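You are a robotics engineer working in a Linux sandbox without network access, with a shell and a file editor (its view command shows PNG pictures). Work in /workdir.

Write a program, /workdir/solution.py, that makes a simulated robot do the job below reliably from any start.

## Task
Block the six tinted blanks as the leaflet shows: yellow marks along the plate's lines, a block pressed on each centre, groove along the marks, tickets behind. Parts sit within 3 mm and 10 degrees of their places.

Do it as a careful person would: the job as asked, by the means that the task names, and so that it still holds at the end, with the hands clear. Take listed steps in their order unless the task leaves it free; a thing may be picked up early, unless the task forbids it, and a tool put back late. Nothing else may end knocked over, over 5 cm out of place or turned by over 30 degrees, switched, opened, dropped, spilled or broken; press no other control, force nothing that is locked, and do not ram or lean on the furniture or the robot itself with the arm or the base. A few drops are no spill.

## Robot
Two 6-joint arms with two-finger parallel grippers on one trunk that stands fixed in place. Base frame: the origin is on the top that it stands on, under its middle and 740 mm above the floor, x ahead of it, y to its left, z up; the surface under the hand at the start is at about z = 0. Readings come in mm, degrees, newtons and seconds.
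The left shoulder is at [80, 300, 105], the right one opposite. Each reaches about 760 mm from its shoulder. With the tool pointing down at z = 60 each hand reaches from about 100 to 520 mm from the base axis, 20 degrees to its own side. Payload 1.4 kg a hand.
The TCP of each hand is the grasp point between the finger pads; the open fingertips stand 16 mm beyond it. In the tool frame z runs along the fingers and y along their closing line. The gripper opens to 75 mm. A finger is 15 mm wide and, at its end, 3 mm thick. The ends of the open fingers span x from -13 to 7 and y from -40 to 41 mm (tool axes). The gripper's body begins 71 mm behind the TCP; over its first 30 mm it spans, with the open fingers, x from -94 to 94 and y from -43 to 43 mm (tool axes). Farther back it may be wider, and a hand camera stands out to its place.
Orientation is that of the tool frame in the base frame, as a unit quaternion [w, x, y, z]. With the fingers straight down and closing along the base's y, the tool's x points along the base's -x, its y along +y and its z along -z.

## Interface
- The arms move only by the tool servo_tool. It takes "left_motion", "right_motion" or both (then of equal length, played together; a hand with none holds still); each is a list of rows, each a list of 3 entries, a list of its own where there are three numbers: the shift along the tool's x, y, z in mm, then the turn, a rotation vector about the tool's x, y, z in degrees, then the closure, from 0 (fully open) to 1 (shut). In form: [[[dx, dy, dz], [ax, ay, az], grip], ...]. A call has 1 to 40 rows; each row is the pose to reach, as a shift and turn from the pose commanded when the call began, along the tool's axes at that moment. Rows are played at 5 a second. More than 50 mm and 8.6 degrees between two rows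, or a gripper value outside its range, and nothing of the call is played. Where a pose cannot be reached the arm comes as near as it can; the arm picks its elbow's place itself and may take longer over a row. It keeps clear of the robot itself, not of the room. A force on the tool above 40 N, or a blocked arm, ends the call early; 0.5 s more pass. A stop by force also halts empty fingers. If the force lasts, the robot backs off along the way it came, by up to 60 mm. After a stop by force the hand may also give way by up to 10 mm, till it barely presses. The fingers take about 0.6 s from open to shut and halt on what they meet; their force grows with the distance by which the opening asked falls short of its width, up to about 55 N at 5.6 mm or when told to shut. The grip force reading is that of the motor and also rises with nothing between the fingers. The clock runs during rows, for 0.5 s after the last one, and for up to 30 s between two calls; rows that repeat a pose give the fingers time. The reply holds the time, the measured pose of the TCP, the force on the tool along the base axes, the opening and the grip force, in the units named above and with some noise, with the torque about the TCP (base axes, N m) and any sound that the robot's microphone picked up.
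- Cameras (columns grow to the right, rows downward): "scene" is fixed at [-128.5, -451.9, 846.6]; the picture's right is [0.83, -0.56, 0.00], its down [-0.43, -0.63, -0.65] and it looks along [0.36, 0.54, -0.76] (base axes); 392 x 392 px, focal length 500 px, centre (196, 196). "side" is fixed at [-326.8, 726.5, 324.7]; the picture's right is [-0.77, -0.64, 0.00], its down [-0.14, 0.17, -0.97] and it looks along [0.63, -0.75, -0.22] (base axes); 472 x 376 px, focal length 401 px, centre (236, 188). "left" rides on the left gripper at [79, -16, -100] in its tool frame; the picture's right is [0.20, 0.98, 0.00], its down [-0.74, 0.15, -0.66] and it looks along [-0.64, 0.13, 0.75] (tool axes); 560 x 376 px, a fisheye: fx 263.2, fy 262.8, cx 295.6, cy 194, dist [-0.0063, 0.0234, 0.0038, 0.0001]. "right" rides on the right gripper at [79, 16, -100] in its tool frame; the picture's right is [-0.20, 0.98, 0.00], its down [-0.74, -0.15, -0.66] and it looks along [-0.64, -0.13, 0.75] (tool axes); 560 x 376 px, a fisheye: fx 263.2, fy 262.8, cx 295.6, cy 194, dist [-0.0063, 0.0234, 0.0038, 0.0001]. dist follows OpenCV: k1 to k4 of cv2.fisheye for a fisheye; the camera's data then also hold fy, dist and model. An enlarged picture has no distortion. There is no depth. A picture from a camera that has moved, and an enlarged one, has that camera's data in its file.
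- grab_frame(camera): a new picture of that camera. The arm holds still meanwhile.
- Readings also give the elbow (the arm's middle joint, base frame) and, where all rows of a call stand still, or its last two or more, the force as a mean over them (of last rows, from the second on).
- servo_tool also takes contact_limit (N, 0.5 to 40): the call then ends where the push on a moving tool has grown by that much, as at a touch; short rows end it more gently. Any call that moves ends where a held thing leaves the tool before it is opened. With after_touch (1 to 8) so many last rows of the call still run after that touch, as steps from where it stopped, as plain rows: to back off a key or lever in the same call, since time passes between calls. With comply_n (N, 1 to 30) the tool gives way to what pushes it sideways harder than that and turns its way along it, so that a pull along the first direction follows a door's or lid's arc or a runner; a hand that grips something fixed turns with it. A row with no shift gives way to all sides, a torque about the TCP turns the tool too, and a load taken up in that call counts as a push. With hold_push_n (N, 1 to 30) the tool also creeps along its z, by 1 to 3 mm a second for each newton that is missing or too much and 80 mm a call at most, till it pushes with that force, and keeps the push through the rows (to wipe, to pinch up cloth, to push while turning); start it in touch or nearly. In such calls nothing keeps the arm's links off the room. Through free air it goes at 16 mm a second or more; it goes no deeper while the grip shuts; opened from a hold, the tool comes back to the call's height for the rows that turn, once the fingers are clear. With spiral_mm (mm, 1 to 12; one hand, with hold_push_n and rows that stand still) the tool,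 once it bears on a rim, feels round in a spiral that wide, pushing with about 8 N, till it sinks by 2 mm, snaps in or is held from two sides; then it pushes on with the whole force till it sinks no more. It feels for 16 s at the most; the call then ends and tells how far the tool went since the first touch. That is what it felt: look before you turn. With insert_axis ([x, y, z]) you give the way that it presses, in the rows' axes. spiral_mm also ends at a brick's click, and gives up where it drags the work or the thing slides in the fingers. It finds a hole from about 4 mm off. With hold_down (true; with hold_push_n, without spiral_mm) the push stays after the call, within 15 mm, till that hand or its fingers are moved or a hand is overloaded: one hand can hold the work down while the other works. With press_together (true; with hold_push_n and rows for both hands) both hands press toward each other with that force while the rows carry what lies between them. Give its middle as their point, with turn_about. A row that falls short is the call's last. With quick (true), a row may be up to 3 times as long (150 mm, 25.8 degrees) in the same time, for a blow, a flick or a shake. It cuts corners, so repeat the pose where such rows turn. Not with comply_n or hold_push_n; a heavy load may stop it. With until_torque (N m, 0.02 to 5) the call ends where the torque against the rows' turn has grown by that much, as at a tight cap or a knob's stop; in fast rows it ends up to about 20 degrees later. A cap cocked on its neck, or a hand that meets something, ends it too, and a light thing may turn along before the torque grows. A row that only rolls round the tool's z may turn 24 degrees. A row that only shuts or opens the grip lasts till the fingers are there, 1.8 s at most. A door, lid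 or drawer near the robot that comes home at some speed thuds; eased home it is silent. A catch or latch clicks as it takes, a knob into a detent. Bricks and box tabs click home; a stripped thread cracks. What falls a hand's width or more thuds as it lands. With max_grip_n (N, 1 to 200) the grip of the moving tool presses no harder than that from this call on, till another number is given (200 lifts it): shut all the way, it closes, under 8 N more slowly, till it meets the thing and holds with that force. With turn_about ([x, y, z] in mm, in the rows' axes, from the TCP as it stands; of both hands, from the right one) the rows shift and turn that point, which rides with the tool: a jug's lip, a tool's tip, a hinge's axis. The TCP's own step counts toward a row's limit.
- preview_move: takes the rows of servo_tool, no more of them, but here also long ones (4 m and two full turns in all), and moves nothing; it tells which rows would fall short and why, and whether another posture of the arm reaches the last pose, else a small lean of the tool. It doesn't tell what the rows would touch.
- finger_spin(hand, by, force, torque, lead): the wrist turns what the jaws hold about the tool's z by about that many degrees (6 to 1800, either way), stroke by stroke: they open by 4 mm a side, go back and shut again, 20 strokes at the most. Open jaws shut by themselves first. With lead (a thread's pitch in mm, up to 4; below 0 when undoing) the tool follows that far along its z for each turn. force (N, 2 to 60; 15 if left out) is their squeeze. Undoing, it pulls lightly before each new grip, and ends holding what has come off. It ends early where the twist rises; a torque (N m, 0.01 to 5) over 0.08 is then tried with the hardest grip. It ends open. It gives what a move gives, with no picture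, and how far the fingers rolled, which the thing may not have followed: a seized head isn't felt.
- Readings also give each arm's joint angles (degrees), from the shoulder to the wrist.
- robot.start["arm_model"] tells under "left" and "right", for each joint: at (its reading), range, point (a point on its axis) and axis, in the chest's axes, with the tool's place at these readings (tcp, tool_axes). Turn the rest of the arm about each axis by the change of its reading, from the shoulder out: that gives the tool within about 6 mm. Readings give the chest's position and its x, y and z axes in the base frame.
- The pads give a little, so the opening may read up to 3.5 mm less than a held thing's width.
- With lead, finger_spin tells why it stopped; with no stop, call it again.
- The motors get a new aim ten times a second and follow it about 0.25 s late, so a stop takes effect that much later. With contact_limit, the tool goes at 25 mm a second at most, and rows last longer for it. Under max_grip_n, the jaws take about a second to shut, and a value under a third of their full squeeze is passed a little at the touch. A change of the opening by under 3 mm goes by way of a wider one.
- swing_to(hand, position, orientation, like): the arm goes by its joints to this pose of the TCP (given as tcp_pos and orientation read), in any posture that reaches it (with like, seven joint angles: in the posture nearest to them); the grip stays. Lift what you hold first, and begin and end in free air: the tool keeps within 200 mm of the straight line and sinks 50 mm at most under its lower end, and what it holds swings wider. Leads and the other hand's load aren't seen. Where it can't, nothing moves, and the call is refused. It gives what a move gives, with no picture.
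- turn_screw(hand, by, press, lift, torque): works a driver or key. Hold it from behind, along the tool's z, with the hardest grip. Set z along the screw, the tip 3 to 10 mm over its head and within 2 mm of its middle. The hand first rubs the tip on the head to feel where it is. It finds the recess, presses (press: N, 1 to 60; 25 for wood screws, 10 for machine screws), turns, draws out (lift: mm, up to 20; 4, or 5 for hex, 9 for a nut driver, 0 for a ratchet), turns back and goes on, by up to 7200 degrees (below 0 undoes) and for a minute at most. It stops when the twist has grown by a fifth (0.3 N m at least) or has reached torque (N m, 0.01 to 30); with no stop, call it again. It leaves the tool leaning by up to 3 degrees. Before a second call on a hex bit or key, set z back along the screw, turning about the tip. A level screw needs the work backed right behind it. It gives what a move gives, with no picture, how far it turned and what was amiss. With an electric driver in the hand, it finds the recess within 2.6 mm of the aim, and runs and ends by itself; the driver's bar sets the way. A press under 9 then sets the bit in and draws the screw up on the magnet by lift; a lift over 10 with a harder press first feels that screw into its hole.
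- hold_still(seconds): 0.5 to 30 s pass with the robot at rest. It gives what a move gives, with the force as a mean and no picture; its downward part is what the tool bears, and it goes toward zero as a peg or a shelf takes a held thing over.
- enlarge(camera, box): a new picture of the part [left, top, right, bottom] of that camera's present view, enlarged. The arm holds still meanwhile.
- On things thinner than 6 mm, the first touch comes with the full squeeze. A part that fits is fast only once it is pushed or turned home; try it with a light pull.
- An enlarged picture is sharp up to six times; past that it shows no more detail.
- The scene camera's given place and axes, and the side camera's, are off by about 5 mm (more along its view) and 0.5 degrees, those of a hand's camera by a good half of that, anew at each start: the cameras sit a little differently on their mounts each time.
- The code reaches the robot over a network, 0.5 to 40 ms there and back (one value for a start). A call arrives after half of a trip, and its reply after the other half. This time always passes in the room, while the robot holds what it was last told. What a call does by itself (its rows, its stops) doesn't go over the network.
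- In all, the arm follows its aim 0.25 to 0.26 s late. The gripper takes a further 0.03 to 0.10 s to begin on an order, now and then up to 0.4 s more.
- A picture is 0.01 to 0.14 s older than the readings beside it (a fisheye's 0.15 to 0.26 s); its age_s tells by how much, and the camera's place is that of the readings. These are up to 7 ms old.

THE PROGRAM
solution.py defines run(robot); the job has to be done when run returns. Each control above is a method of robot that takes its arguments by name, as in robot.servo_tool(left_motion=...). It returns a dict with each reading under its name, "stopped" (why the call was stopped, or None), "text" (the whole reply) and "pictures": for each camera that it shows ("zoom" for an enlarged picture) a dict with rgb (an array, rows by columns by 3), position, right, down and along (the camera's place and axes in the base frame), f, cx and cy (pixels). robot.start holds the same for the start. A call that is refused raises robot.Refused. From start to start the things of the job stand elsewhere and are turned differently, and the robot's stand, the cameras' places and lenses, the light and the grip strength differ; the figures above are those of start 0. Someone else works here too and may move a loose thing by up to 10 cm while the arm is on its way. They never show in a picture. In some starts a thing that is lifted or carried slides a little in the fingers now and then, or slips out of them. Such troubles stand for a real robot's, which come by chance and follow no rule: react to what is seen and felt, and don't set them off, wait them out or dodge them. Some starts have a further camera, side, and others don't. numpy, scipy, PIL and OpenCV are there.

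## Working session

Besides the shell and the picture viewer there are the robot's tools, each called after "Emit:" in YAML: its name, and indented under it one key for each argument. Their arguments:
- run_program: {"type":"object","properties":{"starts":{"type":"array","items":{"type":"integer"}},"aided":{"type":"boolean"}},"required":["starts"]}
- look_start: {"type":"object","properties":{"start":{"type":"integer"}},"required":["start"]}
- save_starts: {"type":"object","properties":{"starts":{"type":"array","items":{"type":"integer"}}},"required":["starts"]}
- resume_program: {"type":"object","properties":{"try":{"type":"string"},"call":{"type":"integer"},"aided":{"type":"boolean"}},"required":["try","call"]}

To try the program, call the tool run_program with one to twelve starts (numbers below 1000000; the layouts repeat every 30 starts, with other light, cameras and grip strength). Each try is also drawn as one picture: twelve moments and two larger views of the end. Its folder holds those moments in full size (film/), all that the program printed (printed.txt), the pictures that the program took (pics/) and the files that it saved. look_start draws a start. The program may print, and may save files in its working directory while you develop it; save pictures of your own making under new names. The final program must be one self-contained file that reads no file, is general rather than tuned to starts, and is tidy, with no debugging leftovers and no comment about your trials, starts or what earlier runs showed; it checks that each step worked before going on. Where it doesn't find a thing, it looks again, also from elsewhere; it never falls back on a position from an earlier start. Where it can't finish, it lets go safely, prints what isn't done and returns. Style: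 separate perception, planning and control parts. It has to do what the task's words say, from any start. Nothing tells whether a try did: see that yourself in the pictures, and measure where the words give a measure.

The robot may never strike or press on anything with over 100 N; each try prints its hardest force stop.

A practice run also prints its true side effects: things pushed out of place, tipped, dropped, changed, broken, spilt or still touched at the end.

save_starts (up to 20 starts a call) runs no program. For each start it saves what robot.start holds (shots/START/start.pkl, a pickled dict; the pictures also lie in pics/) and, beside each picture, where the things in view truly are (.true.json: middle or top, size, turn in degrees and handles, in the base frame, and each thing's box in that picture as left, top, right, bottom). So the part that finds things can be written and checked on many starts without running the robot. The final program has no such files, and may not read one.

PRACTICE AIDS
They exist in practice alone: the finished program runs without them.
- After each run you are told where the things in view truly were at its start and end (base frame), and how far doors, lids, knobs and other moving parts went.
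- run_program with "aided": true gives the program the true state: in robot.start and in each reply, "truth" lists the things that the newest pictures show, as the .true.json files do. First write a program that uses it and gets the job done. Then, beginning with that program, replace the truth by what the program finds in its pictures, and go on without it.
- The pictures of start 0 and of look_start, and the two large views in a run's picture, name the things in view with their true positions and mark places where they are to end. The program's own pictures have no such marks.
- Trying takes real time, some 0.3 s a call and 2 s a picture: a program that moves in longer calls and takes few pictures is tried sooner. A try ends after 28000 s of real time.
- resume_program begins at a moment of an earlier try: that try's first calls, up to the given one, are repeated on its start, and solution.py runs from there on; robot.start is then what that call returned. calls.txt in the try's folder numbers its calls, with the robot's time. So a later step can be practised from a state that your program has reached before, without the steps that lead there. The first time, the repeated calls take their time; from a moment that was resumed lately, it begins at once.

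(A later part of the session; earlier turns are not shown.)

```bash
cd /workdir && cat src/36_eyes.py src/40_plan.py
```

```text
KNOWN_SHARE, NEW_SHARE = 0.54, 0.68       # of its edges that a known part, and a new one, has to show

# How far a part may be from where it is thought to be, along and about its own axes.
STANDING_SPREADS = {"blank": (3, 3, 0.6, 0.5, 0.5, 8), "block": (3, 3, 0.6, 3, 3, 8),
                    "ticket": (1.5, 1, 1.5, 2, 0.5, 1)}
HELD_SPREADS = {"blank": [(3, 3, 3, 3, 3, 3), (6, 6, 6, 8, 8, 8)],
                "block": [(5, 5, 5, 3, 3, 3), (7, 7, 7, 8, 8, 8)],
                "ticket": [(1.8, 0.5, 1.5, 0.8, 3, 0.8), (4, 0.5, 4, 0.8, 4, 0.8), (6, 1, 6, 2, 9, 2)]}
TICKET_STANDS = ([("left board", flat(x, HOLDER_Y, -90, BOARD_TOP)) for x in BOARD_HOLDERS]
                 + [("plate", flat(SLOT_X, y, -90, PLATE_TOP)) for y in COLUMNS.values()])


def between_pads(local, kind, contact):
    """A part's pose in the hand, once the pads have centred it and squared its sides."""
    if kind == "ticket":
        spin = Rotation.align_vectors([Y * np.sign(local[1, 1])], [local[:3, 1]])[0]
    else:
        spin = Rotation.align_vectors([local[:3, 2] * (1, 0, 1)], [local[:3, 2]])[0]
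    squared = twist(np.r_[carry(local, contact * Z) * (1, 0, 1), 0, 0, 0])
    squared[:3, :3] = spin.as_matrix() @ local[:3, :3]
    return squared @ shift(z=-contact)


def near_face(view, pose):
    """The pose of a ticket's face toward the camera, or None where it is seen nearly edge-on."""
    toward = unit(carry(inverse(pose), view.eye) - 30 * Z)[1]
    return pose @ shift(y=np.sign(toward) * TICKET_THICKNESS / 2) if abs(toward) > 0.17 else None


def trace_ticket(view, stand, part=None):
    """The upright pose and the redness of a ticket that leans in a slot; None where unknown.

    Its redness counts only where its face shows, with the label paler than the card.
    """
    pose = best_trace(view, TICKET, [stand @ turn(X, lean) for lean in (0, -3.5, 3.5)],
                      STANDING_SPREADS["ticket"], part)
    if pose is None:
        return None, None
    face = near_face(view, pose)
    if face is None:
        return stand, None
    card, label = (view.colours(carry(face, points), part) for points in (TICKET_TINT, TICKET_LABEL))
    if min(len(card), len(label)) < 10 or shade(label[len(label) // 4]) - shade(card[3 * len(card) // 4]) < 0.2:
        return stand, None
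    rise = (inverse(stand) @ pose)[2, 3]
    return stand @ shift(z=rise * (abs(rise) > 3)), redness_of(card)


def trace_standing(view, kind, model, guesses, part=None):
    """The level pose and the redness of a part at about one of the guesses; None where unknown."""
    if kind == "ticket":
        return trace_ticket(view, guesses[0], part)
    pose = best_trace(view, model, guesses, STANDING_SPREADS[kind], part)
    if pose is None:
        return None, None
    level = flat(*pose[:2, 3], yaw_of(pose), guesses[0][2, 3])
    return level, redness_of(view.colours(carry(level, BLANK_TINT), part)) if kind == "blank" else 0.0


def trace_held(view, part, hand):
    """The pose of a part between the fingers, or None.

    It may have slid, so a wider search counts too, where it does clearly better.
    """
    local = between_pads(part.local, "ticket", TICKET_HEIGHT - 9) if part.kind == "ticket" else part.local
    best, needed = None, KNOWN_SHARE
    for spread in HELD_SPREADS[part.kind]:
        pose, share = view.trace(part.model, hand @ local, spread, part)
        if share > needed:
            best, needed = pose, share + 0.05
    return best


class Eyes:
    """Takes the pictures and keeps the scene up to date with them."""

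    def __init__(self, robot, scene):
        self.robot, self.scene = robot, scene

    def fixed_view(self, camera):
        picture = Picture(self.robot.grab_frame(camera=camera)["pictures"][camera])
        return View(picture, picture.pose, [])

    def grab(self, arm):
        picture = Picture(self.robot.grab_frame(camera=arm.side)["pictures"][arm.side])
        if not arm.calibrated and not arm.load and arm.opening > 60:
            self.calibrate(arm, picture)
        return picture

    def zoom(self, view, arm, points):
        """A closer view of these points, taken from where the view was."""
        wide, pixels = view.picture, view.pixels(points)
        size = np.array([wide.width, wide.height])
        half = np.clip(np.ptp(pixels, axis=0).max() / 2 + 16, 45, size.min() / 2)
        middle = np.clip((pixels.min(axis=0) + pixels.max(axis=0)) / 2, half, size - half)
        box = np.r_[middle - half, middle + half].round().astype(int).tolist()
        close = Picture(self.robot.enlarge(camera=arm.side, box=box)["pictures"]["zoom"], wide.white)
        return View(close, view.pose @ inverse(wide.pose) @ close.pose, view.solids)

    def calibrate(self, arm, picture):
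        """Finds how the camera sits on its hand, by the outline of the open fingers."""
        def mount(state):
            return shift(*state[:3]) @ arm.mount @ twist(np.r_[0, 0, 0, state[3:]])

        edges = finger_edges(arm.opening, arm.sign)
        close = self.zoom(View(picture, arm.mount, []), arm, edges.point).picture
        fit = Tracer(close, lambda state: edges.at(inverse(mount(state))), np.zeros(6),
                     np.diag(np.square([3.5] * 3 + [0.3] * 3))).fit()
        if fit.share > 0.7:
            arm.mount, arm.calibrated = mount(fit.state), True

    def find_fixture(self, arm, name, centre):
        """Adds a fixture to the scene, if it can be made out near a point."""
        picture = self.grab(arm)
        match, place = spot_fixture(self.scene.view(arm, picture), name, centre)
        return match > 0.2 and self.scene.anchor(name, place, arm, picture)

    def look(self, arm):
        """A view by a hand's camera, with the hand's true pose brought up to date."""
        for _ in range(2):
            picture = self.grab(arm)
            if self.scene.align(arm, picture):
                return self.scene.view(arm, picture)
        raise Setback(f"the {arm.side} camera cannot make out the plate or a board")

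    def close_on(self, view, arm, parts):
        points = [carry(self.scene.pose(part), part.model.edges.point) for part in parts]
        return self.zoom(view, arm, np.concatenate(points))

    def follow(self, arm, *parts):
        """Looks, and measures anew these parts, held or standing. Each has to be near its place."""
        parts, view = [part for part in parts if part], self.look(arm)
        close = self.close_on(view, arm, parts)
        for part in parts:
            if not self.measure(close, part):
                raise Setback(f"the {part} is not where it was", part)

    def measure(self, view, part):
        """Traces a known part anew. Tells whether it shows about where it was."""
        if part.support in self.scene.arms:
            pose = trace_held(view, part, self.scene.frame(part.support))
        else:
            pose, _ = trace_standing(view, part.kind, part.model, [self.scene.pose(part)], part)
        if pose is not None:
            self.scene.put(part, pose, part.support)
        return pose is not None

    def discover(self, view, arm, centre, half):
        """Adds to the scene the parts that stand within half of a point and are not yet known."""
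        searches = [("blank", None, BLANK, darkness, BLANK_RADIUS, BLANK_RIM)]
        searches += [("block", colour, model, block_colour(colour), 11, 7) for colour, model in BLOCKS.items()]
        for kind, colour, model, measure, radius, height in searches:
            for spot in spot_discs(view, centre, half, 22, measure, radius):
                for point in self.footings(view, np.r_[spot, 22], height):
                    if self.is_known(kind, point):
                        break
                    guesses = [flat(*point[:2], yaw, point[2]) for yaw in range(0, 180, 20)]
                    if self.identify(view, arm, kind, colour, model, guesses):
                        break
        for name, local in TICKET_STANDS:
            if name in self.scene.fixtures:
                pose = self.scene.frame(name) @ local
                shows = view.sees(carry(pose, [(x, 0, 45) for x in (-25, 0, 25)]), only=self.scene.arms)
                if distance(pose, shift(*centre)) < half and shows.all() and near_face(view, pose) is not None:
                    if not self.is_known("ticket", pose[:3, 3]):
                        self.identify(view, arm, "ticket", None, TICKET, [pose])

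    def footings(self, view, spot, height):
        """Where a part could stand that shows at a spot, this high over its underside."""
        levels = np.arange(31.0, -1, -0.5)
        shares = (levels + height - view.eye[2]) / (spot[2] - view.eye[2])
        points = view.eye[:2] + shares[:, None] * (spot - view.eye)[:2]
        floors = self.scene.floors(points)
        return np.c_[points, floors][(floors >= levels) & (floors < levels + 0.5)]

    def is_known(self, kind, point):
        """Whether a known part stands so near a point that no other of its kind could be there."""
        within = {"blank": 45, "block": 17, "ticket": 15}[kind]
        return any(distance(self.scene.pose(part), shift(*point)) < within for part in self.scene.all_of(kind))

    def identify(self, view, arm, kind, colour, model, guesses):
        """Looks closely at a place, and adds the part if it is there."""
        close = self.zoom(view, arm, carry(guesses[0], model.edges.point))
        pose, redness = trace_standing(close, kind, model, guesses)
        if redness is None or self.is_known(kind, pose[:3, 3]):
            return False
        part = Part(kind, colour, model, "plate", pose, redness)
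        self.scene.put(part, pose)
        self.scene.add_part(part)
        view.solids += [(part, solid.at(pose)) for solid in model.solids]
        return True


# ======================================================================================
# Planning
# ======================================================================================

JOINT_ROOM = 3.0          # degrees to keep from the joints' ends


def upright(point, heading, lean):
    """A hand at a point, fingers down, then leaning by so much toward a heading."""
    return shift(*point) @ turn(Z, heading) @ turn(Y, -lean) @ DOWN


def raised(arm, pose, height):
    """The posture over a pose at a height, leaning outward as far as the reach demands."""
    x, y, _ = pose[:3, 3]
    sideways = turn(Z, arm.kinematics.azimuth((x, y)))[:3, 1]
    options = [shift(x, y, height) @ turn(sideways, -lean) @ shift(*-pose[:3, 3]) @ pose
               for lean in (0, 1, *range(2, 46, 2))]
    postures, room = arm.solve(options)
    return postures[np.argmax(np.minimum(room, JOINT_ROOM - 1))]


def route(arm, goal):
    """Postures from where the arm is to a pose, by way of a height that clears the bench."""
    start, load = arm.pose, arm.load
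    safe = 135.0 if load and load.kind == "ticket" else 100.0
    if distance(start, goal) < 12 and np.linalg.norm(untwist(inverse(start) @ goal)[3:]) < 10:
        safe = max(start[2, 3], goal[2, 3])

    def column(pose):
        heights = np.linspace(pose[2, 3], max(safe, pose[2, 3]), 2 + int(max(0, safe - pose[2, 3]) / 20))
        return [raised(arm, pose, height) for height in heights]

    up, down = column(start)[1:], column(goal)[::-1]
    across = np.linspace(up[-1], down[0], 2 + int(np.abs(down[0] - up[-1]).max() / 12))[1:-1]
    across = [posture if pose[2, 3] > safe - 3 else raised(arm, pose, safe)
              for posture, pose in zip(across, arm.forward(across))]
    return up + across + down


def viewpoint(arm, point, away, swing=0.0):
    """A pose from which the camera sees a point clear of the fingers, or None."""
    heading = arm.kinematics.azimuth(point) + swing
    sight = arm.mount[:3, 3] + away * unit([-0.45, 0.12 * arm.sign, 1])
    poses = [upright(point, heading, lean) @ shift(*-sight) for lean in range(0, 41, 4)]
    room = arm.solve(poses)[1]
    return next((pose for pose, free in zip(poses, room) if free > JOINT_ROOM and pose[2, 3] > 95), None)


def parking(arm, work_y):
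    """A drawn-in pose clear of the other hand's work, and no farther out, where a wall may be."""
    base = arm.kinematics.base
    outward = np.clip(arm.sign * (work_y - base[1]) + 300, 0, 160)
    heading = arm.sign * np.degrees(np.arcsin(outward / 190))
    return upright(carry(flat(*base[:2], heading), (190, 0, 150)), heading, 0)


@dataclass
class Handling:
    """How a kind of part is held. Heights are over the part's underside."""

    width: float             # between the pads
    opening: float           # of the fingers, to go round it
    squeeze: float           # newtons
    contact: float           # height of the middle of the pads' touch
    tips: float              # height of the fingertips
    slack: float             # by how much the grasp may be off, sideways or in height
    bend: float              # of the elbow, below which it gets hard to set the part down exactly
    headings: tuple          # of the hand about the part, each with its cost
    flips: tuple = (0, 180)  # the turns in its place that count as right
    offsets: tuple = (0,)    # of the grasp along the part's x
    sways: tuple = (0,)      # by which it can lean about its x in a slot


HANDLING = {
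    "blank": Handling(55.0, 67.0, 30.0, 2.7, -6.0, 2.8, 65, tuple(
        (quarter + skew, abs(skew) / 8) for quarter in range(0, 360, 90) for skew in (0, -8, 8))),
    "block": Handling(15.0, 28.0, 55.0, 10.0, 5.3, 2.2, 80, tuple((heading, 0) for heading in range(0, 360, 15))),
    "ticket": Handling(1.1, 14.0, 30.0, 41.0, 32.0, 2.5, 75, ((0, 0), (180, 0)),
                       flips=(0,), offsets=(0, -10, 10, -20, 20), sways=(0, -2.7, 2.7)),
}
HOVER = 25.0


@dataclass
class Plan:
    cost: float
    arm: object
    grip: np.ndarray         # the hand in the part's frame
    flip: np.ndarray         # the part in its place's frame


@lru_cache(maxsize=None)
def grips(kind):
    """The ways to hold a kind of part: the hand's poses in the part's frame, and their costs."""
    how, poses, costs = HANDLING[kind], [], []
    for (heading, cost), offset, lean in itertools.product(how.headings, how.offsets, range(-15, 36, 5)):
        across = lean / 15 if kind == "block" else -1.0
        sine, cosine = np.sin(np.radians(lean)), np.cos(np.radians(lean))
        corner = max((7 - across) * sine, (-5 - across) * sine)
        along = FINGER_END - (how.contact - how.tips - corner) / cosine
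        poses.append(upright((offset, 0, how.contact), heading, lean) @ shift(-across, 0, -along))
        costs.append(cost + abs(offset) / 10 + (lean / (14 if lean > 0 else 7)) ** 2)
    return np.array(poses), np.array(costs)


def reach_costs(arm, poses, bend=45):
    """What it costs an arm to work at each pose and just over it; infinite out of reach.

    It is dear to stretch the arm, and to bring its camera near its own foot.
    """
    postures, room = arm.solve(poses)
    room = np.minimum(room, arm.solve(shift(z=HOVER / 2) @ poses)[1])
    stretch = np.maximum(0, bend - postures[:, Kinematics.ELBOW]) / 15
    camera = (arm.kinematics.forward(postures) @ arm.mount)[:, :2, 3] - arm.kinematics.base[:2]
    cramp = np.maximum(0, 100 - np.linalg.norm(camera, axis=1)) / 6
    return np.where(room > JOINT_ROOM, np.maximum(0, 10 - room) / 4 + stretch ** 2 + cramp ** 2, np.inf)


def crowding_cost(pose, opening, obstacles):
    """What it costs to have a hand at a pose among the obstacles; infinite if they touch."""
    gap = np.inf
    for solid in hand_solids(opening) + [CAMERA_BRACKET]:
        solid = solid.at(pose)
        low, high = solid.wire.min(axis=0) - 10, solid.wire.max(axis=0) + 10
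        for other in obstacles:
            if (other.wire.max(axis=0) > low).all() and (other.wire.min(axis=0) < high).all():
                gap = min(gap, solid.gap(other))
    return np.maximum(0, 8 - gap) ** 2 / 8 if gap > 1.5 else np.inf


def repeat_costs(poses, failed):
    """What it costs to have the hand turned as it was in the tries that failed."""
    return sum(3.0 * (np.einsum("nij,ij->n", poses[:, :3, :3], pose[:3, :3]) > 2.8) for pose in failed)


def plan_transfer(scene, part, goal, arms, ignore, failed):
    """The cheapest way to take a part from where it is to a goal, or None."""
    source, how = scene.pose(part), HANDLING[part.kind]
    poses, costs = grips(part.kind)
    costs = costs + repeat_costs(source @ poses, failed)
    options = []
    for arm, angle in itertools.product(arms, how.sways):
        sway = shift(z=SLOT_DEPTH) @ turn(X, angle) @ shift(z=-SLOT_DEPTH)
        picking = costs + abs(angle) + reach_costs(arm, source @ sway @ poses) + (0 if arm.side == "left" else 1)
        usable = np.isfinite(picking)
        for flip in [turn(Z, yaw) @ sway for yaw in how.flips] if usable.any() else ():
            total = picking[usable] + reach_costs(arm, goal @ flip @ poses[usable], how.bend)
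            options += [(Plan(cost, arm, sway @ grip, flip), goal @ flip @ grip)
                        for cost, grip in zip(total, poses[usable])]
    obstacles, best = scene.obstacles(but=(part, *ignore)), None
    for plan, end in sorted(options, key=lambda option: option[0].cost):
        if plan.cost >= (best.cost if best else np.inf):
            break
        plan.cost += sum(crowding_cost(pose, how.opening, obstacles) for pose in (source @ plan.grip, end))
        if plan.cost < (best.cost if best else np.inf):
            best = plan
    return best
```

```bash
cd /workdir && cat src/50_control.py src/60_handle.py
```

```text
# ======================================================================================
# Control
# ======================================================================================

def reported_pose(reply, side):
    pose = shift(*reply[f"{side}_tcp_pos"])
    pose[:3, :3] = Rotation.from_quat(np.roll(reply[f"{side}_orientation"], -1)).as_matrix()
    return pose


class Arm:
    """One arm. Poses are true ones: the errors that the scene has found turn them into readings.

    The joints are springs with friction, so each is aimed a little past where it is to stop.
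    By how much is learnt on the way, as a sag plus the friction against the motion.
    """

    FRICTION = (0.23, 0.7, 0.55, 0.62, 0.42, 0.4)                  # degrees, to begin with
    STIFFNESS = np.array([1.4, 1.4, 1.4, 0.25, 0.18, 0.18])        # N m per degree
    FULL_OPENING = 75.0

    def __init__(self, robot, side, scene):
        self.robot, self.side, self.scene = robot, side, scene
        self.sign = 1 if side == "left" else -1
        self.kinematics = Kinematics(robot.start, side)
        self.mount = (inverse(reported_pose(robot.start, side))
                      @ Picture(robot.start["pictures"][side]).pose)
        self.calibrated, self.closure, self.slipped = False, 0.0, False
        self.sag, self.friction = np.zeros(6), np.array(self.FRICTION)
        self.note(robot.start)
        self.aimed = self.joints
        scene.add_arm(self)

    @property
    def pose(self):
        return self.scene.frame(self.side)

    @property
    def errors(self):
        return self.scene.state[Scene.SLOTS[self.side]]

    @property
    def load(self):
        return next((part for part in self.scene.parts if part.support == self.side), None)

    def note(self, reply):
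        """Takes in a reply's readings."""
        angles = np.array(reply[f"{self.side}_joint angles"])[Kinematics.JOINTS]
        self.joints = self.kinematics.solve(reported_pose(reply, self.side), seed=angles)[0][0]
        self.opening = reply[f"{self.side}_grip_width"]
        self.force = np.array(reply.get(f"{self.side}_mean force", reply[f"{self.side}_contact_force"]))

    def forward(self, joints):
        return self.kinematics.forward(joints, self.errors)

    def solve(self, poses):
        return self.kinematics.solve(poses, self.errors)

    def rates(self, joints, point):
        return self.kinematics.rates(joints, point, self.errors)

    def aim(self, aims, **options):
        """Plays one row for each aim of the joints."""
        for first in range(0, len(aims), 22):
            batch = np.clip(aims[first:first + 22], *(self.kinematics.limits + (0.2, -0.2)).T)
            before = self.joints
            to_tool = inverse(self.kinematics.forward(self.aimed))
            steps = [untwist(to_tool @ pose) for pose in self.kinematics.forward(batch)]
            rows = [[step[:3].tolist(), step[3:].tolist(), self.closure] for step in steps]
            try:
                reply = self.robot.servo_tool(**{f"{self.side}_motion": rows}, **options)
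            except self.robot.Refused as refusal:
                self.aimed = self.joints
                raise Setback(f"a move of the {self.side} arm was refused: {refusal}") from None
            self.note(reply)
            moved = np.abs(self.joints - before).max()
            self.scene.loosen(self.side, np.full(6, min(0.15, moved) + min(0.25, 0.006 * moved)))
            trouble = reply["stopped"] or next((key for key in reply if "out of reach" in key), None)
            self.aimed = self.joints if trouble else batch[-1]
            if trouble:
                self.slipped |= "left the tool" in trouble
                raise Setback(f"the {self.side} arm stopped: {trouble}")

    def follow(self, postures, pace=1.0, free=True):
        """Moves the joints through the postures. A move in free air teaches how they lag."""
        forward = self.kinematics.forward
        aims, here, run = [], self.joints, np.zeros(6)
        for posture in postures:
            change = (posture - here) * (np.abs(posture - here) > 0.12)
            run = np.where(run * change < 0, change, run + change)
            step = untwist(inverse(forward(here)) @ forward(posture))
            turned = max(np.linalg.norm(step[3:]), np.abs(posture - here).max())
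            count = 1 + int(max(np.linalg.norm(step[:3]) / 32, turned / 6) / pace)
            aims += list(np.linspace(here, posture, count + 1)[1:] + self.sag + np.sign(run) * self.friction)
            here = posture
        self.aim(aims + [aims[-1]])
        if free:
            short = np.clip(here - self.joints, -1.5, 1.5) * (np.abs(run) > 1.2)
            self.sag += 0.3 * short
            self.friction = np.clip(self.friction + 0.08 * short * np.sign(run), 0.1, 1.5)

    def move(self, pose, **manner):
        """Goes straight to a pose nearby, leaning where the reach demands it."""
        here = self.pose
        step = untwist(inverse(here) @ pose)
        shares = np.linspace(0, 1, 2 + int(np.linalg.norm(step[:3]) / 24))[1:]
        poses = [here @ twist(share * step) for share in shares]
        self.follow([raised(self, pose, pose[2, 3]) for pose in poses], **manner)

    def travel(self, pose):
        """Goes up, across over everything on the bench, and down to a pose."""
        self.follow(route(self, pose))

    def trim(self, pose, point):
        """The turns of shoulder and wrist that take a point of the hand where it is at a pose.

        They also bring the hand's heading there. Base and elbow stay: their steps are coarse.
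        """
        used, turns = [Kinematics.SHOULDER, *Kinematics.WRIST], np.zeros(6)
        for _ in range(3):
            here = self.forward(self.joints + turns)
            spin = Rotation.from_matrix(pose[:3, :3] @ here[:3, :3].T).as_rotvec()
            error = np.r_[carry(pose, point) - carry(here, point), spin[2]]
            rates = self.rates(self.joints + turns, carry(here, point))[np.ix_(used, [0, 1, 2, 5])]
            turns[used] += np.degrees(np.linalg.solve(rates.T, error))
        return turns

    def misaim(self, pose, point):
        """By about how many mm each wrist joint keeps a point of the hand from a pose."""
        return self.trim(pose, point) * (0, 0, 0, 4.3, 3.0, 0.6)

    def poise(self, pose, point, height):
        """Goes to the posture from which the shoulder alone lowers a point of the hand to a pose."""
        postures, room = self.solve(pose)
        if room[0] < 0.5:
            raise Setback(f"the {self.side} hand cannot reach the pose that it needs")
        lever = self.rates(postures[0], carry(pose, point))[Kinematics.SHOULDER, 2]
        postures[0, Kinematics.SHOULDER] += np.degrees(height / lever)
        self.follow(postures, pace=0.4)

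    def nudge(self, pose, point, within, height=None):
        """Taps the wrist joints until the shoulder alone can take a point of the hand to a pose.

        A joint jumps when it breaks free, so it gets short taps that grow until it moves.
        With a height, the point is kept about that far over the pose meanwhile.
        """
        rest, extra, last = self.joints + self.sag, np.zeros(6), np.zeros(6)
        for _ in range(8):
            if height and (carry(self.pose, point) - carry(pose, point))[2] < 0.6 * height:
                self.level(shift(z=height) @ pose, point)
                rest = self.joints + self.sag
            turns = np.clip(self.trim(pose, point), -0.55, 0.55) * (np.abs(self.misaim(pose, point)) > within)
            if not turns.any():
                return
            extra *= turns * last > 0
            before, last = self.joints, turns
            rest[Kinematics.WRIST] = (before + self.sag)[Kinematics.WRIST]
            self.aim([rest, rest + 2 * turns + np.sign(turns) * (self.friction + 0.15 + extra), rest + turns])
            extra += 0.2 * (np.abs(self.joints - before) < 0.4 * np.abs(turns))

    def swing(self, pose, point):
        """Raises or lowers a point of the hand to its height at a pose, by the shoulder alone."""
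        turns = self.trim(pose, point) * np.eye(6)[Kinematics.SHOULDER]
        self.follow([self.joints + turns], pace=0.12, free=False)

    def level(self, pose, point):
        """Swings, a little farther each time, until a point of the hand is at its height at a pose."""
        beyond = 0.0
        for _ in range(4):
            short = (carry(pose, point) - carry(self.pose, point))[2]
            if abs(short) < 1.3:
                return
            beyond = beyond + 1.5 * np.sign(short) if beyond * short > 0 else 0.5 * np.sign(short)
            self.swing(shift(z=beyond) @ pose, point)

    def push(self, force, point, seconds=0.4):
        """Winds up the joints so that a point of the hand presses straight down. Zero eases off."""
        torques = -force * self.rates(self.joints, carry(self.pose, point))[:, 2] / 1000
        aims = np.linspace(self.aimed, self.joints + self.sag + torques / self.STIFFNESS, 5)[1:]
        self.aim([*aims] + [aims[-1]] * round(5 * seconds))

    def set_opening(self, opening):
        """The fingers take this opening during the next move."""
        self.closure = float(np.clip(1 - opening / self.FULL_OPENING, 0, 1))

    def grip(self, opening, **options):
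        self.set_opening(opening)
        self.slipped = False
        self.aim([self.joints + self.sag] * 3, **options)


class Handler:
    """Picks up and sets down parts, steering each step by the hand's camera.

    A goal is a function that gives a part's pose to be, as the estimate now has it.
    """

    PRESS = 24.0             # newtons on a block

    def __init__(self, scene, eyes):
        self.scene, self.eyes = scene, eyes

    def pick(self, part, plan):
        arm, how = plan.arm, HANDLING[part.kind]
        point = carry(inverse(plan.grip), (0, 0, how.contact))

        def grasp(height=0.0):
            return shift(z=height) @ self.scene.pose(part) @ plan.grip

        arm.set_opening(how.opening)
        arm.travel(grasp(HOVER))
        self.eyes.follow(arm, part)
        if distance(arm.pose, grasp()) > 2.5:
            arm.move(grasp(HOVER - 4), pace=0.5)
        arm.move(grasp(1), pace=0.4, free=False)
        for _ in range(4):
            self.eyes.follow(arm, part)
            miss = carry(arm.pose, point) - carry(grasp(), point)
            if max(np.linalg.norm(miss[:2]), abs(miss[2])) < how.slack:
                break
            arm.nudge(grasp(), point, 0.9)
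            arm.level(grasp(), point)
        if np.linalg.norm(miss) > 5:
            raise Setback(f"the fingers do not get round the {part}")
        arm.grip(0, max_grip_n=how.squeeze)
        if not self.holds(arm, part):
            raise Setback(f"the fingers missed the {part}")
        self.scene.put(part, self.scene.pose(part), arm.side)
        part.local = between_pads(part.local, part.kind, how.contact)
        arm.move(shift(z=HOVER) @ arm.pose, pace=0.4)
        self.eyes.follow(arm, part)

    @staticmethod
    def holds(arm, part):
        return not arm.slipped and -4.5 < arm.opening - HANDLING[part.kind].width < 1.5

    @staticmethod
    def hand_for(arm, pose, lead=(0, 0, 0)):
        """The hand's pose with its load at a pose, and where in the hand the load's lead lies."""
        return pose @ inverse(arm.load.local), carry(arm.load.local, lead)

    def miss(self, part, pose, lead=(0, 0, 0)):
        """How far a part's lead is from where it would be with the part at a pose."""
        return carry(self.scene.pose(part), lead) - carry(pose, lead)

    def place(self, arm, goal, base=None):
        """Sets the held part at its goal. A block has a base, the blank that it goes on."""
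        part = arm.load
        arm.travel(self.hand_for(arm, shift(z=HOVER + 5) @ goal())[0])
        self.eyes.follow(arm, part, base)
        if base:
            self.stick(arm, goal, base)
        else:
            self.insert(arm, goal)
        self.release(arm, goal())
        self.eyes.follow(arm, part, base)

    def steer(self, arm, goal, lead, within, looks, base=None):
        """Brings the held part's lead over a goal, so that the shoulder alone can lower it there.

        Tells whether that came right within so many looks.
        """
        part, height = arm.load, 13.0 if base else 10.0
        for look in range(looks):
            target = self.hand_for(arm, goal(), lead)
            if look == 0 or np.abs(arm.misaim(*target)).max() > 6:
                arm.poise(*target, height)
            else:
                arm.nudge(*target, 0.7 * within, height)
            self.eyes.follow(arm, part, base)
            if np.abs(arm.misaim(*self.hand_for(arm, goal(), lead))).max() < within * (1 + look / 6):
                return True
        return False

    def stick(self, arm, goal, base):
        """Presses a block onto its blank. The pad takes at the first touch, so it aims well."""
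        part = arm.load
        if not any(self.steer(arm, goal, (0, 0, 0), 0.55, 7, base) for _ in range(3)):
            raise Setback(f"the {part} could not be steered over its blank")
        try:
            arm.swing(*self.hand_for(arm, shift(z=-3) @ goal()))
            self.press(arm, part)
        except Setback:
            self.release(arm, goal())        # lifting it now would lift the blank as well
            raise

    def press(self, arm, part):
        force = self.PRESS
        for _ in range(4):
            arm.push(force, part.local[:3, 3], seconds=2)
            felt = arm.force[2]
            if felt > self.PRESS - 4:
                break
            force += min(5, self.PRESS - felt)
        arm.push(0, part.local[:3, 3])
        if felt < self.PRESS / 2:
            raise Setback(f"the {part} met nothing to be pressed on")

    def insert(self, arm, goal):
        """Lowers a blank between its pins, or a ticket into its slot with one corner first.

        Where it comes down on a rim, it is lifted and tried again, a little to one side.
        """
        part = arm.load
        if part.kind == "ticket":
            near = np.sign(part.local[0, 0])
            lead, tilt, depth, within = near * TICKET_HALF * X, near * 3.0, SLOT_DEPTH, 0.5
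        else:
            lead, tilt, depth, within = np.zeros(3), 0.0, PIN_TOP - PLATE_SEAT_TOP - 2, 0.7
        for aside in 2 * [(0, 0), (0, 0), (0, 0.6), (0, -0.6), (0.7, 0), (-0.7, 0)]:
            entry = shift(*aside, depth) @ shift(*lead) @ turn(Y, tilt) @ shift(*-lead)
            self.steer(arm, lambda: goal() @ entry, lead, within, 4)
            arm.swing(*self.hand_for(arm, shift(z=-6.5) @ goal() @ entry, lead))
            self.eyes.follow(arm, part)
            miss = self.miss(part, goal() @ entry, lead)
            if miss[2] < -1.5 and np.linalg.norm(miss[:2]) < 4 and self.sink(arm, goal):
                return
        raise Setback(f"the {part} does not go into its place")

    def sink(self, arm, goal):
        """Lets a part that has entered its place go all the way down. Tells whether it did."""
        for beyond in (1, 3, 6):
            if self.miss(arm.load, goal())[2] < 1.5:
                break
            arm.move(self.hand_for(arm, shift(z=-beyond) @ goal())[0], pace=0.15, free=False)
            self.eyes.follow(arm, arm.load)
        miss = self.miss(arm.load, goal())
        return miss[2] < 2.7 and np.linalg.norm(miss[:2]) < 4

    def release(self, arm, pose):
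        """Opens the fingers and rises, leaving the held part at about a pose."""
        part = arm.load
        self.scene.put(part, pose)
        if part.kind == "block":
            arm.grip(HANDLING["block"].width + 2.5)        # it settles on the dome between the pads
        self.withdraw(arm, part)

    @staticmethod
    def withdraw(arm, part):
        arm.grip(HANDLING[part.kind].opening)
        arm.move(shift(z=HOVER) @ arm.pose, pace=0.5)

    def put_back(self, arm, origin):
        """Returns the held part to where it came from: by sight if it can, else by the readings."""
        try:
            self.place(arm, origin)
        except Setback:
            if arm.load:
                hand = self.hand_for(arm, origin())[0]
                arm.travel(shift(z=HOVER) @ hand)
                arm.move(hand, pace=0.2, free=False)
                self.release(arm, origin())
```

```bash
cd /workdir && cat src/70_job.py devlog.py devwrap.py al.py
```

```text
# ======================================================================================
# The job
# ======================================================================================

@dataclass(eq=False)
class Place:
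    """Where a part is to end, in the plate's frame. A block's place lies on a blank's."""

    name: str
    kind: str
    colour: str
    local: np.ndarray
    base: object = None
    tries: int = 0
    failed: list = field(default_factory=list)       # the hand's grasp poses in the tries that failed


def leaflet_steps():
    """The places, in the leaflet's order: blanks, red blocks, blue blocks, tickets."""
    blanks, blocks = [], []
    for (colour, x), row in zip(ROWS.items(), ("front", "back")):
        seats = [Place(f"the {row} {tint} blank", "blank", tint, flat(x, y, 90, PLATE_SEAT_TOP))
                 for tint, y in COLUMNS.items()]
        blanks += seats
        blocks.append([Place(f"the block on {seat.name}", "block", colour, shift(z=BLANK_TOP) @ seat.local, seat)
                       for seat in seats])
    tickets = [Place(f"the {tint} ticket", "ticket", tint, flat(SLOT_X, y, -90, PLATE_TOP))
               for tint, y in COLUMNS.items()]
    return [blanks, *blocks, tickets]


class Job:
    TRIES, ROUNDS = 7, 3     # for each place, and for the whole job
    ANGLES = ((0, 0), 0), ((90, 0), 0), ((-80, 0), 0), ((0, 120), 30), ((0, -120), -30)     # to look from
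    SWEEP = list(itertools.product((250, 430), range(-300, 501, 200)))

    def __init__(self, robot):
        self.scene = Scene()
        self.left, self.right = self.arms = [Arm(robot, side, self.scene) for side in ("left", "right")]
        self.eyes = Eyes(robot, self.scene)
        self.handler = Handler(self.scene, self.eyes)
        self.steps = leaflet_steps()
        self.active, self.rough, self.angles = None, {}, list(self.ANGLES)

    # ---- looking round

    def middle(self, name):
        """The middle (x, y) of a fixture, as well as it is known."""
        frame = self.scene.frame(name) if name in self.scene.fixtures else flat(*self.rough[name])
        return carry(frame, FIXTURES[name].middle)[:2]

    def engage(self, arm):
        """Parks the other arm before this one goes to work."""
        if arm is not self.active:
            if arm is self.left:
                self.right.travel(parking(self.right, self.middle("right board")[1] - 45))
            else:
                self.left.travel(parking(self.left, self.middle("plate")[1] + 80))
            self.active = arm

    def overlook(self, point, away, swing=0, first=None):
        """Brings a hand's camera over a point and gives its arm, or None if neither gets there."""
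        for arm in sorted(self.arms, key=lambda arm: arm is not (first or self.active)):
            pose = viewpoint(arm, np.r_[point[:2], PLATE_TOP], away, swing)
            if pose is not None:
                self.engage(arm)
                arm.travel(pose)
                return arm
        return None

    def find_fixtures(self):
        """Spots the plate and the boards from afar, then makes sure of each from close by."""
        self.rough = spot_fixtures(self.eyes.fixed_view("scene"))
        for name, first in (("plate", self.left), ("left board", self.left), ("right board", self.right)):
            middles = [self.middle(name)]
            if name != "plate":
                middles.append(carry(self.scene.frame("plate"), (*BESIDE[name], 0))[:2])
            for point in [middle + offset for offset, _ in self.angles for middle in middles] + self.SWEEP:
                arm = self.overlook(point, 330, first=first)
                if arm and self.eyes.find_fixture(arm, name, point):
                    break
            else:
                raise Setback(f"the {name} cannot be found")
            if name != "plate":
                self.eyes.discover(self.eyes.look(arm), arm, self.middle(name), 170)

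    def take_stock(self, *hints):
        """Looks from one place after another, first near the hints, until every part is known."""
        middles = [self.middle(name) for name in self.scene.fixtures]
        views = [(centre + offset, swing) for group in (hints, middles)
                 for offset, swing in self.angles for centre in group]
        for point, swing in views:
            if not self.scene.missing():
                return
            arm = self.overlook(point, 260, swing)
            if arm:
                self.eyes.discover(self.eyes.look(arm), arm, point, 170)

    def inspect(self):
        """Looks over the plate once more, and forgets the parts that do not show where they were."""
        for y in COLUMNS.values():
            point = carry(self.scene.frame("plate"), (30, y, 0))
            arm = next(filter(None, (self.overlook(point, away) for away in (200, 260, 330))), None)
            if arm:
                view = self.eyes.look(arm)
                for part in [part for part in self.scene.parts
                             if part.support == "plate" and abs(part.local[1, 3] - y) < 40]:
                    if not self.eyes.measure(self.eyes.close_on(view, arm, [part]), part):
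                        self.scene.parts.remove(part)
        self.take_stock(self.middle("plate"))

    # ---- what is where

    def occupants(self, place):
        """The parts that stand on a place, well or badly."""
        pose, room = self.scene.frame("plate") @ place.local, 2 * BLANK_RADIUS if place.kind == "blank" else 30
        return [part for part in self.scene.all_of(place.kind)
                if part.support not in self.scene.arms and distance(self.scene.pose(part), pose) < room]

    def holder(self, place):
        """The part that fills a place as the leaflet asks, or None."""
        for part in self.occupants(place):
            if part.colour == place.colour and (not place.base or self.holder(place.base)):
                miss = inverse(self.goal(place)) @ self.scene.pose(part)
                period = 360 if part.kind == "ticket" else 180
                if np.linalg.norm(miss[:3, 3]) < 2.9 and abs(wrap(yaw_of(miss), period)) < 8:
                    return part
        return None

    def goal(self, place):
        if place.base:
            return self.scene.pose(self.occupants(place.base)[0]) @ shift(z=BLANK_TOP)
        return self.scene.frame("plate") @ place.local

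    def is_stuck(self, part):
        """Whether a block and a blank, one of them this part, are glued together."""
        partner = {"blank": "block", "block": "blank"}.get(part.kind)
        return any(distance(self.scene.pose(part), self.scene.pose(other)) < BLANK_RADIUS
                   for other in self.scene.all_of(partner))

    def open_places(self, step):
        """The places of a step that are still to be filled, and can be."""
        return [place for place in step if not self.holder(place) and place.tries < self.TRIES
                and (not place.base or self.holder(place.base))]

    def placed_parts(self):
        return [self.holder(place) for step in self.steps for place in step]

    # ---- doing it

    def next_move(self, places):
        """The part, place and plan to go on with, for some places of one step; or None."""
        def plan(part, place):
            if part.colour != place.colour or any(other is not part for other in self.occupants(place)):
                return None
            return plan_transfer(self.scene, part, self.goal(place), self.arms,
                                 self.occupants(place.base) if place.base else [], place.failed)

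        placed = self.placed_parts()
        parts = [part for part in self.scene.all_of(places[0].kind)
                 if part not in placed and not self.is_stuck(part)]
        plans = [[plan(part, place) for place in places] for part in parts]
        costs = np.array([[plan.cost ** 2 if plan else 1e6 for plan in row] for row in plans])
        moves = [(parts[i], places[j], plans[i][j])
                 for i, j in zip(*linear_sum_assignment(costs.reshape(len(parts), len(places)))) if plans[i][j]]
        return min(moves, key=lambda move: move[2].cost + 5 * (move[2].arm is not self.active), default=None)

    def transfer(self, part, place, plan):
        """Takes a part to its place. After a setback it frees the hand and finds the part anew."""
        arm, support, local = plan.arm, part.support, part.local

        def origin():
            return self.scene.frame(support) @ local

        place.tries += 1
        self.engage(arm)
        try:
            self.handler.pick(part, plan)
            self.handler.place(arm, lambda: self.goal(place) @ plan.flip, place.base and self.holder(place.base))
        except Setback as setback:
            print(f"Trying again for {place.name}: {setback}")
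            place.failed.append(origin() @ plan.grip)
            doubtful = {part, setback.part or part}
            hints = [self.scene.pose(other)[:2, 3] for other in doubtful]
            if arm.load and self.handler.holds(arm, part):
                self.handler.put_back(arm, origin)
                hints.append(origin()[:2, 3])
            else:
                self.handler.withdraw(arm, part)
            self.scene.parts = [other for other in self.scene.parts if other not in doubtful]
            self.take_stock(*hints)

    def review(self, places):
        """No way to fill these places is seen, so all parts that are not in place are sought anew."""
        print(f"Looking again for {places[0].name}")
        for place in places:
            place.tries += 2
        placed = self.placed_parts()
        self.scene.parts = [part for part in self.scene.parts if part in placed]
        self.angles.append(self.angles.pop(0))
        self.take_stock()

    def work(self):
        for _ in range(self.ROUNDS):
            try:
                self.find_fixtures()
                self.take_stock()
                while places := next(filter(None, map(self.open_places, self.steps)), None):
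                    if move := self.next_move(places):
                        self.transfer(*move)
                    else:
                        self.review(places)
                self.inspect()
                if not any(map(self.open_places, self.steps)):
                    return
            except Setback as setback:
                print(f"Starting over: {setback}")
                self.let_go()

    def let_go(self):
        """Lowers whatever is still held onto what lies under it, and leaves it there."""
        arm = self.active
        if arm and arm.load:
            part, pose = arm.load, self.scene.pose(arm.load)
            drop = max(0.0, pose[2, 3] - self.scene.floors(pose[None, :2, 3])[0])
            self.scene.parts.remove(part)
            with suppress(Setback):
                arm.move(shift(z=-drop) @ arm.pose, pace=0.2, free=False)
            with suppress(Setback):
                self.handler.withdraw(arm, part)

    def finish(self):
        if self.active:
            with suppress(Setback):
                self.active.travel(parking(self.active, -1000 * self.active.sign))
        for place in itertools.chain(*self.steps):
            if not self.holder(place):
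                print(f"Not done: {place.name}")


def run(robot):
    job = Job(robot)
    job.work()
    job.finish()


# ---- development log
_LOG=[]
def _tilt(p): return np.degrees(np.arccos(np.clip(p[2,2],-1,1)))
def _f(v,n=1): return '['+' '.join(f'{x:.{n}f}' for x in np.ravel(v))+']'
def _log(*a): _LOG.append(' '.join(map(str,a)))
def _wrap(cls,name,after=None,before=None):
    f=getattr(cls,name)
    def g(self,*a,**k):
        if before: before(self,*a,**k)
        try: r=f(self,*a,**k)
        except Setback as e:
            if not getattr(e,'seen',0): _log(f'!! setback #{_ncall()}',e); e.seen=1
            raise
        if after: after(self,r,*a,**k)
        return r
    setattr(cls,name,g)
_G={'goal':None,'fit':None,'al':'','grip':None}
def _ncall():
    r=_G['robot']; return len(r.calls) if 'calls' in r.__dict__ else r.i
_wrap(Eyes,'__init__',lambda s,r,robot,sc:_G.update(robot=robot))
_wrap(Tracer,'polish',lambda s,r,*a:_G.update(fit=r))
_wrap(View,'trace',lambda s,r,*a:_G.update(share=r[1],best=max(_G.get('best',0),r[1])))
_wrap(Scene,'_trace_fixtures',lambda s,r,*a:_G['tf'].append(r[0].share if r[1] else 9))
_wrap(Scene,'align',lambda s,r,arm,p,*a:_G.update(al=f"al {max(_G['tf']):.2f}") or (r or _log(f'  #{_ncall()} align failed',_G['al'])),lambda *a:_G.update(tf=[]))
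_wrap(Job,'review',None,lambda s,p:_log(f'!! REVIEW #{_ncall()}',[x.name for x in p]))
_wrap(Scene,'anchor',lambda s,r,n,pl,*a:_log('anchor',f'#{_ncall()}',n,r,_G['al'],_f(pl,0),_f(s.state[s.SLOTS[n]])))
def _meas(s,r,v,part):
    P=s.scene.pose(part);t=f"   #{_ncall()} {_G['al']} {part.kind} {_G['best']:.2f}"+(f" d{_f(_G['fit'].state)}" if np.abs(_G['fit'].state[:3]).max()>1.5 or not r else "")
    try:
        if part.support in s.scene.arms and _G['goal']:
            a=s.scene.arms[part.support];t+=f" miss{_f(untwist(inverse(_G['goal']())@P))} F{_f(a.force,0)}"
        elif part.support in s.scene.arms: t+=f" w{s.scene.arms[part.support].opening} held{_f(carry(part.local,(0,0,HANDLING[part.kind].contact)))}"
        elif _G['grip'] is not None:
            a=_G['arm'];t+=f" hand{_f(np.r_[(a.pose-P@_G['grip'])[:3,3],untwist(inverse(P@_G['grip'])@a.pose)[3:]])}"
        elif part is not _G.get('part') and _G['goal']:
            if r and np.abs(_G['fit'].state[:3]).max()<1.5 and _G['share']>.7: return
        elif _G['goal']: t+=f" AT{_f(untwist(inverse(_G['goal']())@P)[[0,1,5]])}"
    except Exception as e: t+=repr(e)
    _log(t)
_wrap(Eyes,'measure',_meas,lambda *a:_G.update(best=0))
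_wrap(Eyes,'identify',lambda s,r,v,a,k,c,m,g:_log('  id',f'#{_ncall()}',k,_f(g[0][:3,3],0),f"{s.scene.parts[-1].colour} {s.scene.parts[-1].redness:.2f}" if r else 'NO',f"{_G['best']:.2f}"),lambda *a:_G.update(best=0))
_wrap(Eyes,'calibrate',lambda s,r,a,p:_log('cal',a.side,a.calibrated,_f(_G['fit'].state),f"{_G['fit'].share:.2f}"))
_wrap(Handler,'pick',lambda s,r,p,pl:_G.update(grip=None),lambda s,p,pl:(_G.update(goal=None,grip=pl.grip,arm=pl.arm,part=p),_log(f"PICK #{_ncall()}",p,pl.arm.side,f"lean {180-_tilt(pl.grip):.0f} cost {pl.cost:.1f}",_f(s.scene.pose(p)[:3,3],0),'sag',_f(pl.arm.sag),'fr',_f(pl.arm.friction))))
_wrap(Arm,'poise',lambda s,r,*a:_log('    poise',_f(s.joints,0)))
_wrap(Handler,'place',lambda s,r,*a:_G.update(goal=None),lambda s,a,g,*b:_G.update(goal=g,grip=None))
_wrap(Arm,'aim')
_wrap(Eyes,'follow')
_wrap(Arm,'push',lambda s,r,f,*a,**k:f and _log(f'  #{_ncall()} push',round(f),_f(s.force)))
def _nb(s,p,pt,w,*h): _G['nb']=(_ncall(),s.misaim(p,pt))
_wrap(Arm,'nudge',lambda s,r,p,pt,w,*h:_log(f"    nudge {_ncall()-_G['nb'][0]}x",_f(_G['nb'][1][3:]),'->',_f(s.misaim(p,pt)[3:])),_nb)
_wrap(Handler,'put_back',None,lambda s,a,o:_log(f'PUT BACK #{_ncall()}'))
_wrap(Job,'inspect',None,lambda s:(_G.update(goal=None,grip=None),_log(f'INSPECT #{_ncall()}')))
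_wrap(Job,'take_stock',None,lambda s,*h:(_G.update(goal=None,grip=None),s.scene.missing() and _log(f'STOCK #{_ncall()}',s.scene.missing(),_f(h,0))))
_wrap(Job,'finish',lambda s,r:_log('END',f'#{_ncall()}',[p.name for st in s.steps for p in st if not s.holder(p)],*[f"\n  {p} {p.support} {_f(np.r_[p.local[:3,3],yaw_of(p.local)])}" for p in s.scene.parts]))
for _n in ('pick','place','steer','insert','press'): _wrap(Handler,_n)
_wrap(Eyes,'look')


# ---- development wrapper
import pickle as _pk, traceback as _tb, time as _tm
def _pack(r):
    if not isinstance(r,dict): return r
    r=dict(r)
    if r.get('pictures'): r['pictures']={k:{**p,'rgb':None} for k,p in r['pictures'].items()}
    return r
class _Rec:
    def __init__(s, robot):
        s._r=robot; s.start=robot.start; s.Refused=robot.Refused; s.calls=[]; s.notes=[]
    def __getattr__(s, name):
        f=getattr(s._r,name)
        def g(**kw):
            try: r=f(**kw)
            except s.Refused as e:
                s.calls.append((name,kw,('refused',str(e)))); raise
            s.calls.append((name,kw,_pack(r))); return r
        return g
_run=run
def run(robot):
    np.set_printoptions(precision=2,suppress=True,linewidth=200)
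    rec=_Rec(robot)
    try: _run(rec)
    except Exception: print(_tb.format_exc()[-1200:])
    open("log.txt","w").write("\n".join(_LOG)+"\n")
    _pk.dump((_pack(robot.start),rec.calls),open('rec.pkl','wb'))
# al.py run call... : replay with own source; draws the align fits of those calls
from ra import *
from dev import draw,mont,save
want=[int(a) for a in sys.argv[2:]];ims=[];L=[]
def hook(m,R):
    last={}
    p=m.Tracer.polish
    def P(s,st): last['fit']=p(s,st);last['t']=s;return last['fit']
    m.Tracer.polish=P
    f=m.Scene.align
    def g(s,arm,pic,*a,**k):
        sd=np.sqrt(np.diag(s.covariance));r=f(s,arm,pic,*a,**k)
        if R.i in want:
            F=last['fit'];print(R.i,r,round(F.share,2),F.state,'\n   sd',sd)
            ims.append(draw(pic,last['t'].place(F.state),F.found,1.16));L.append(f'{R.i} {F.share:.2f}')
        if R.i>=max(want): raise End()
        return r
    m.Scene.align=g
replay(sys.argv[1],hook)
save('v/al.png',mont(ims,2,L))
```

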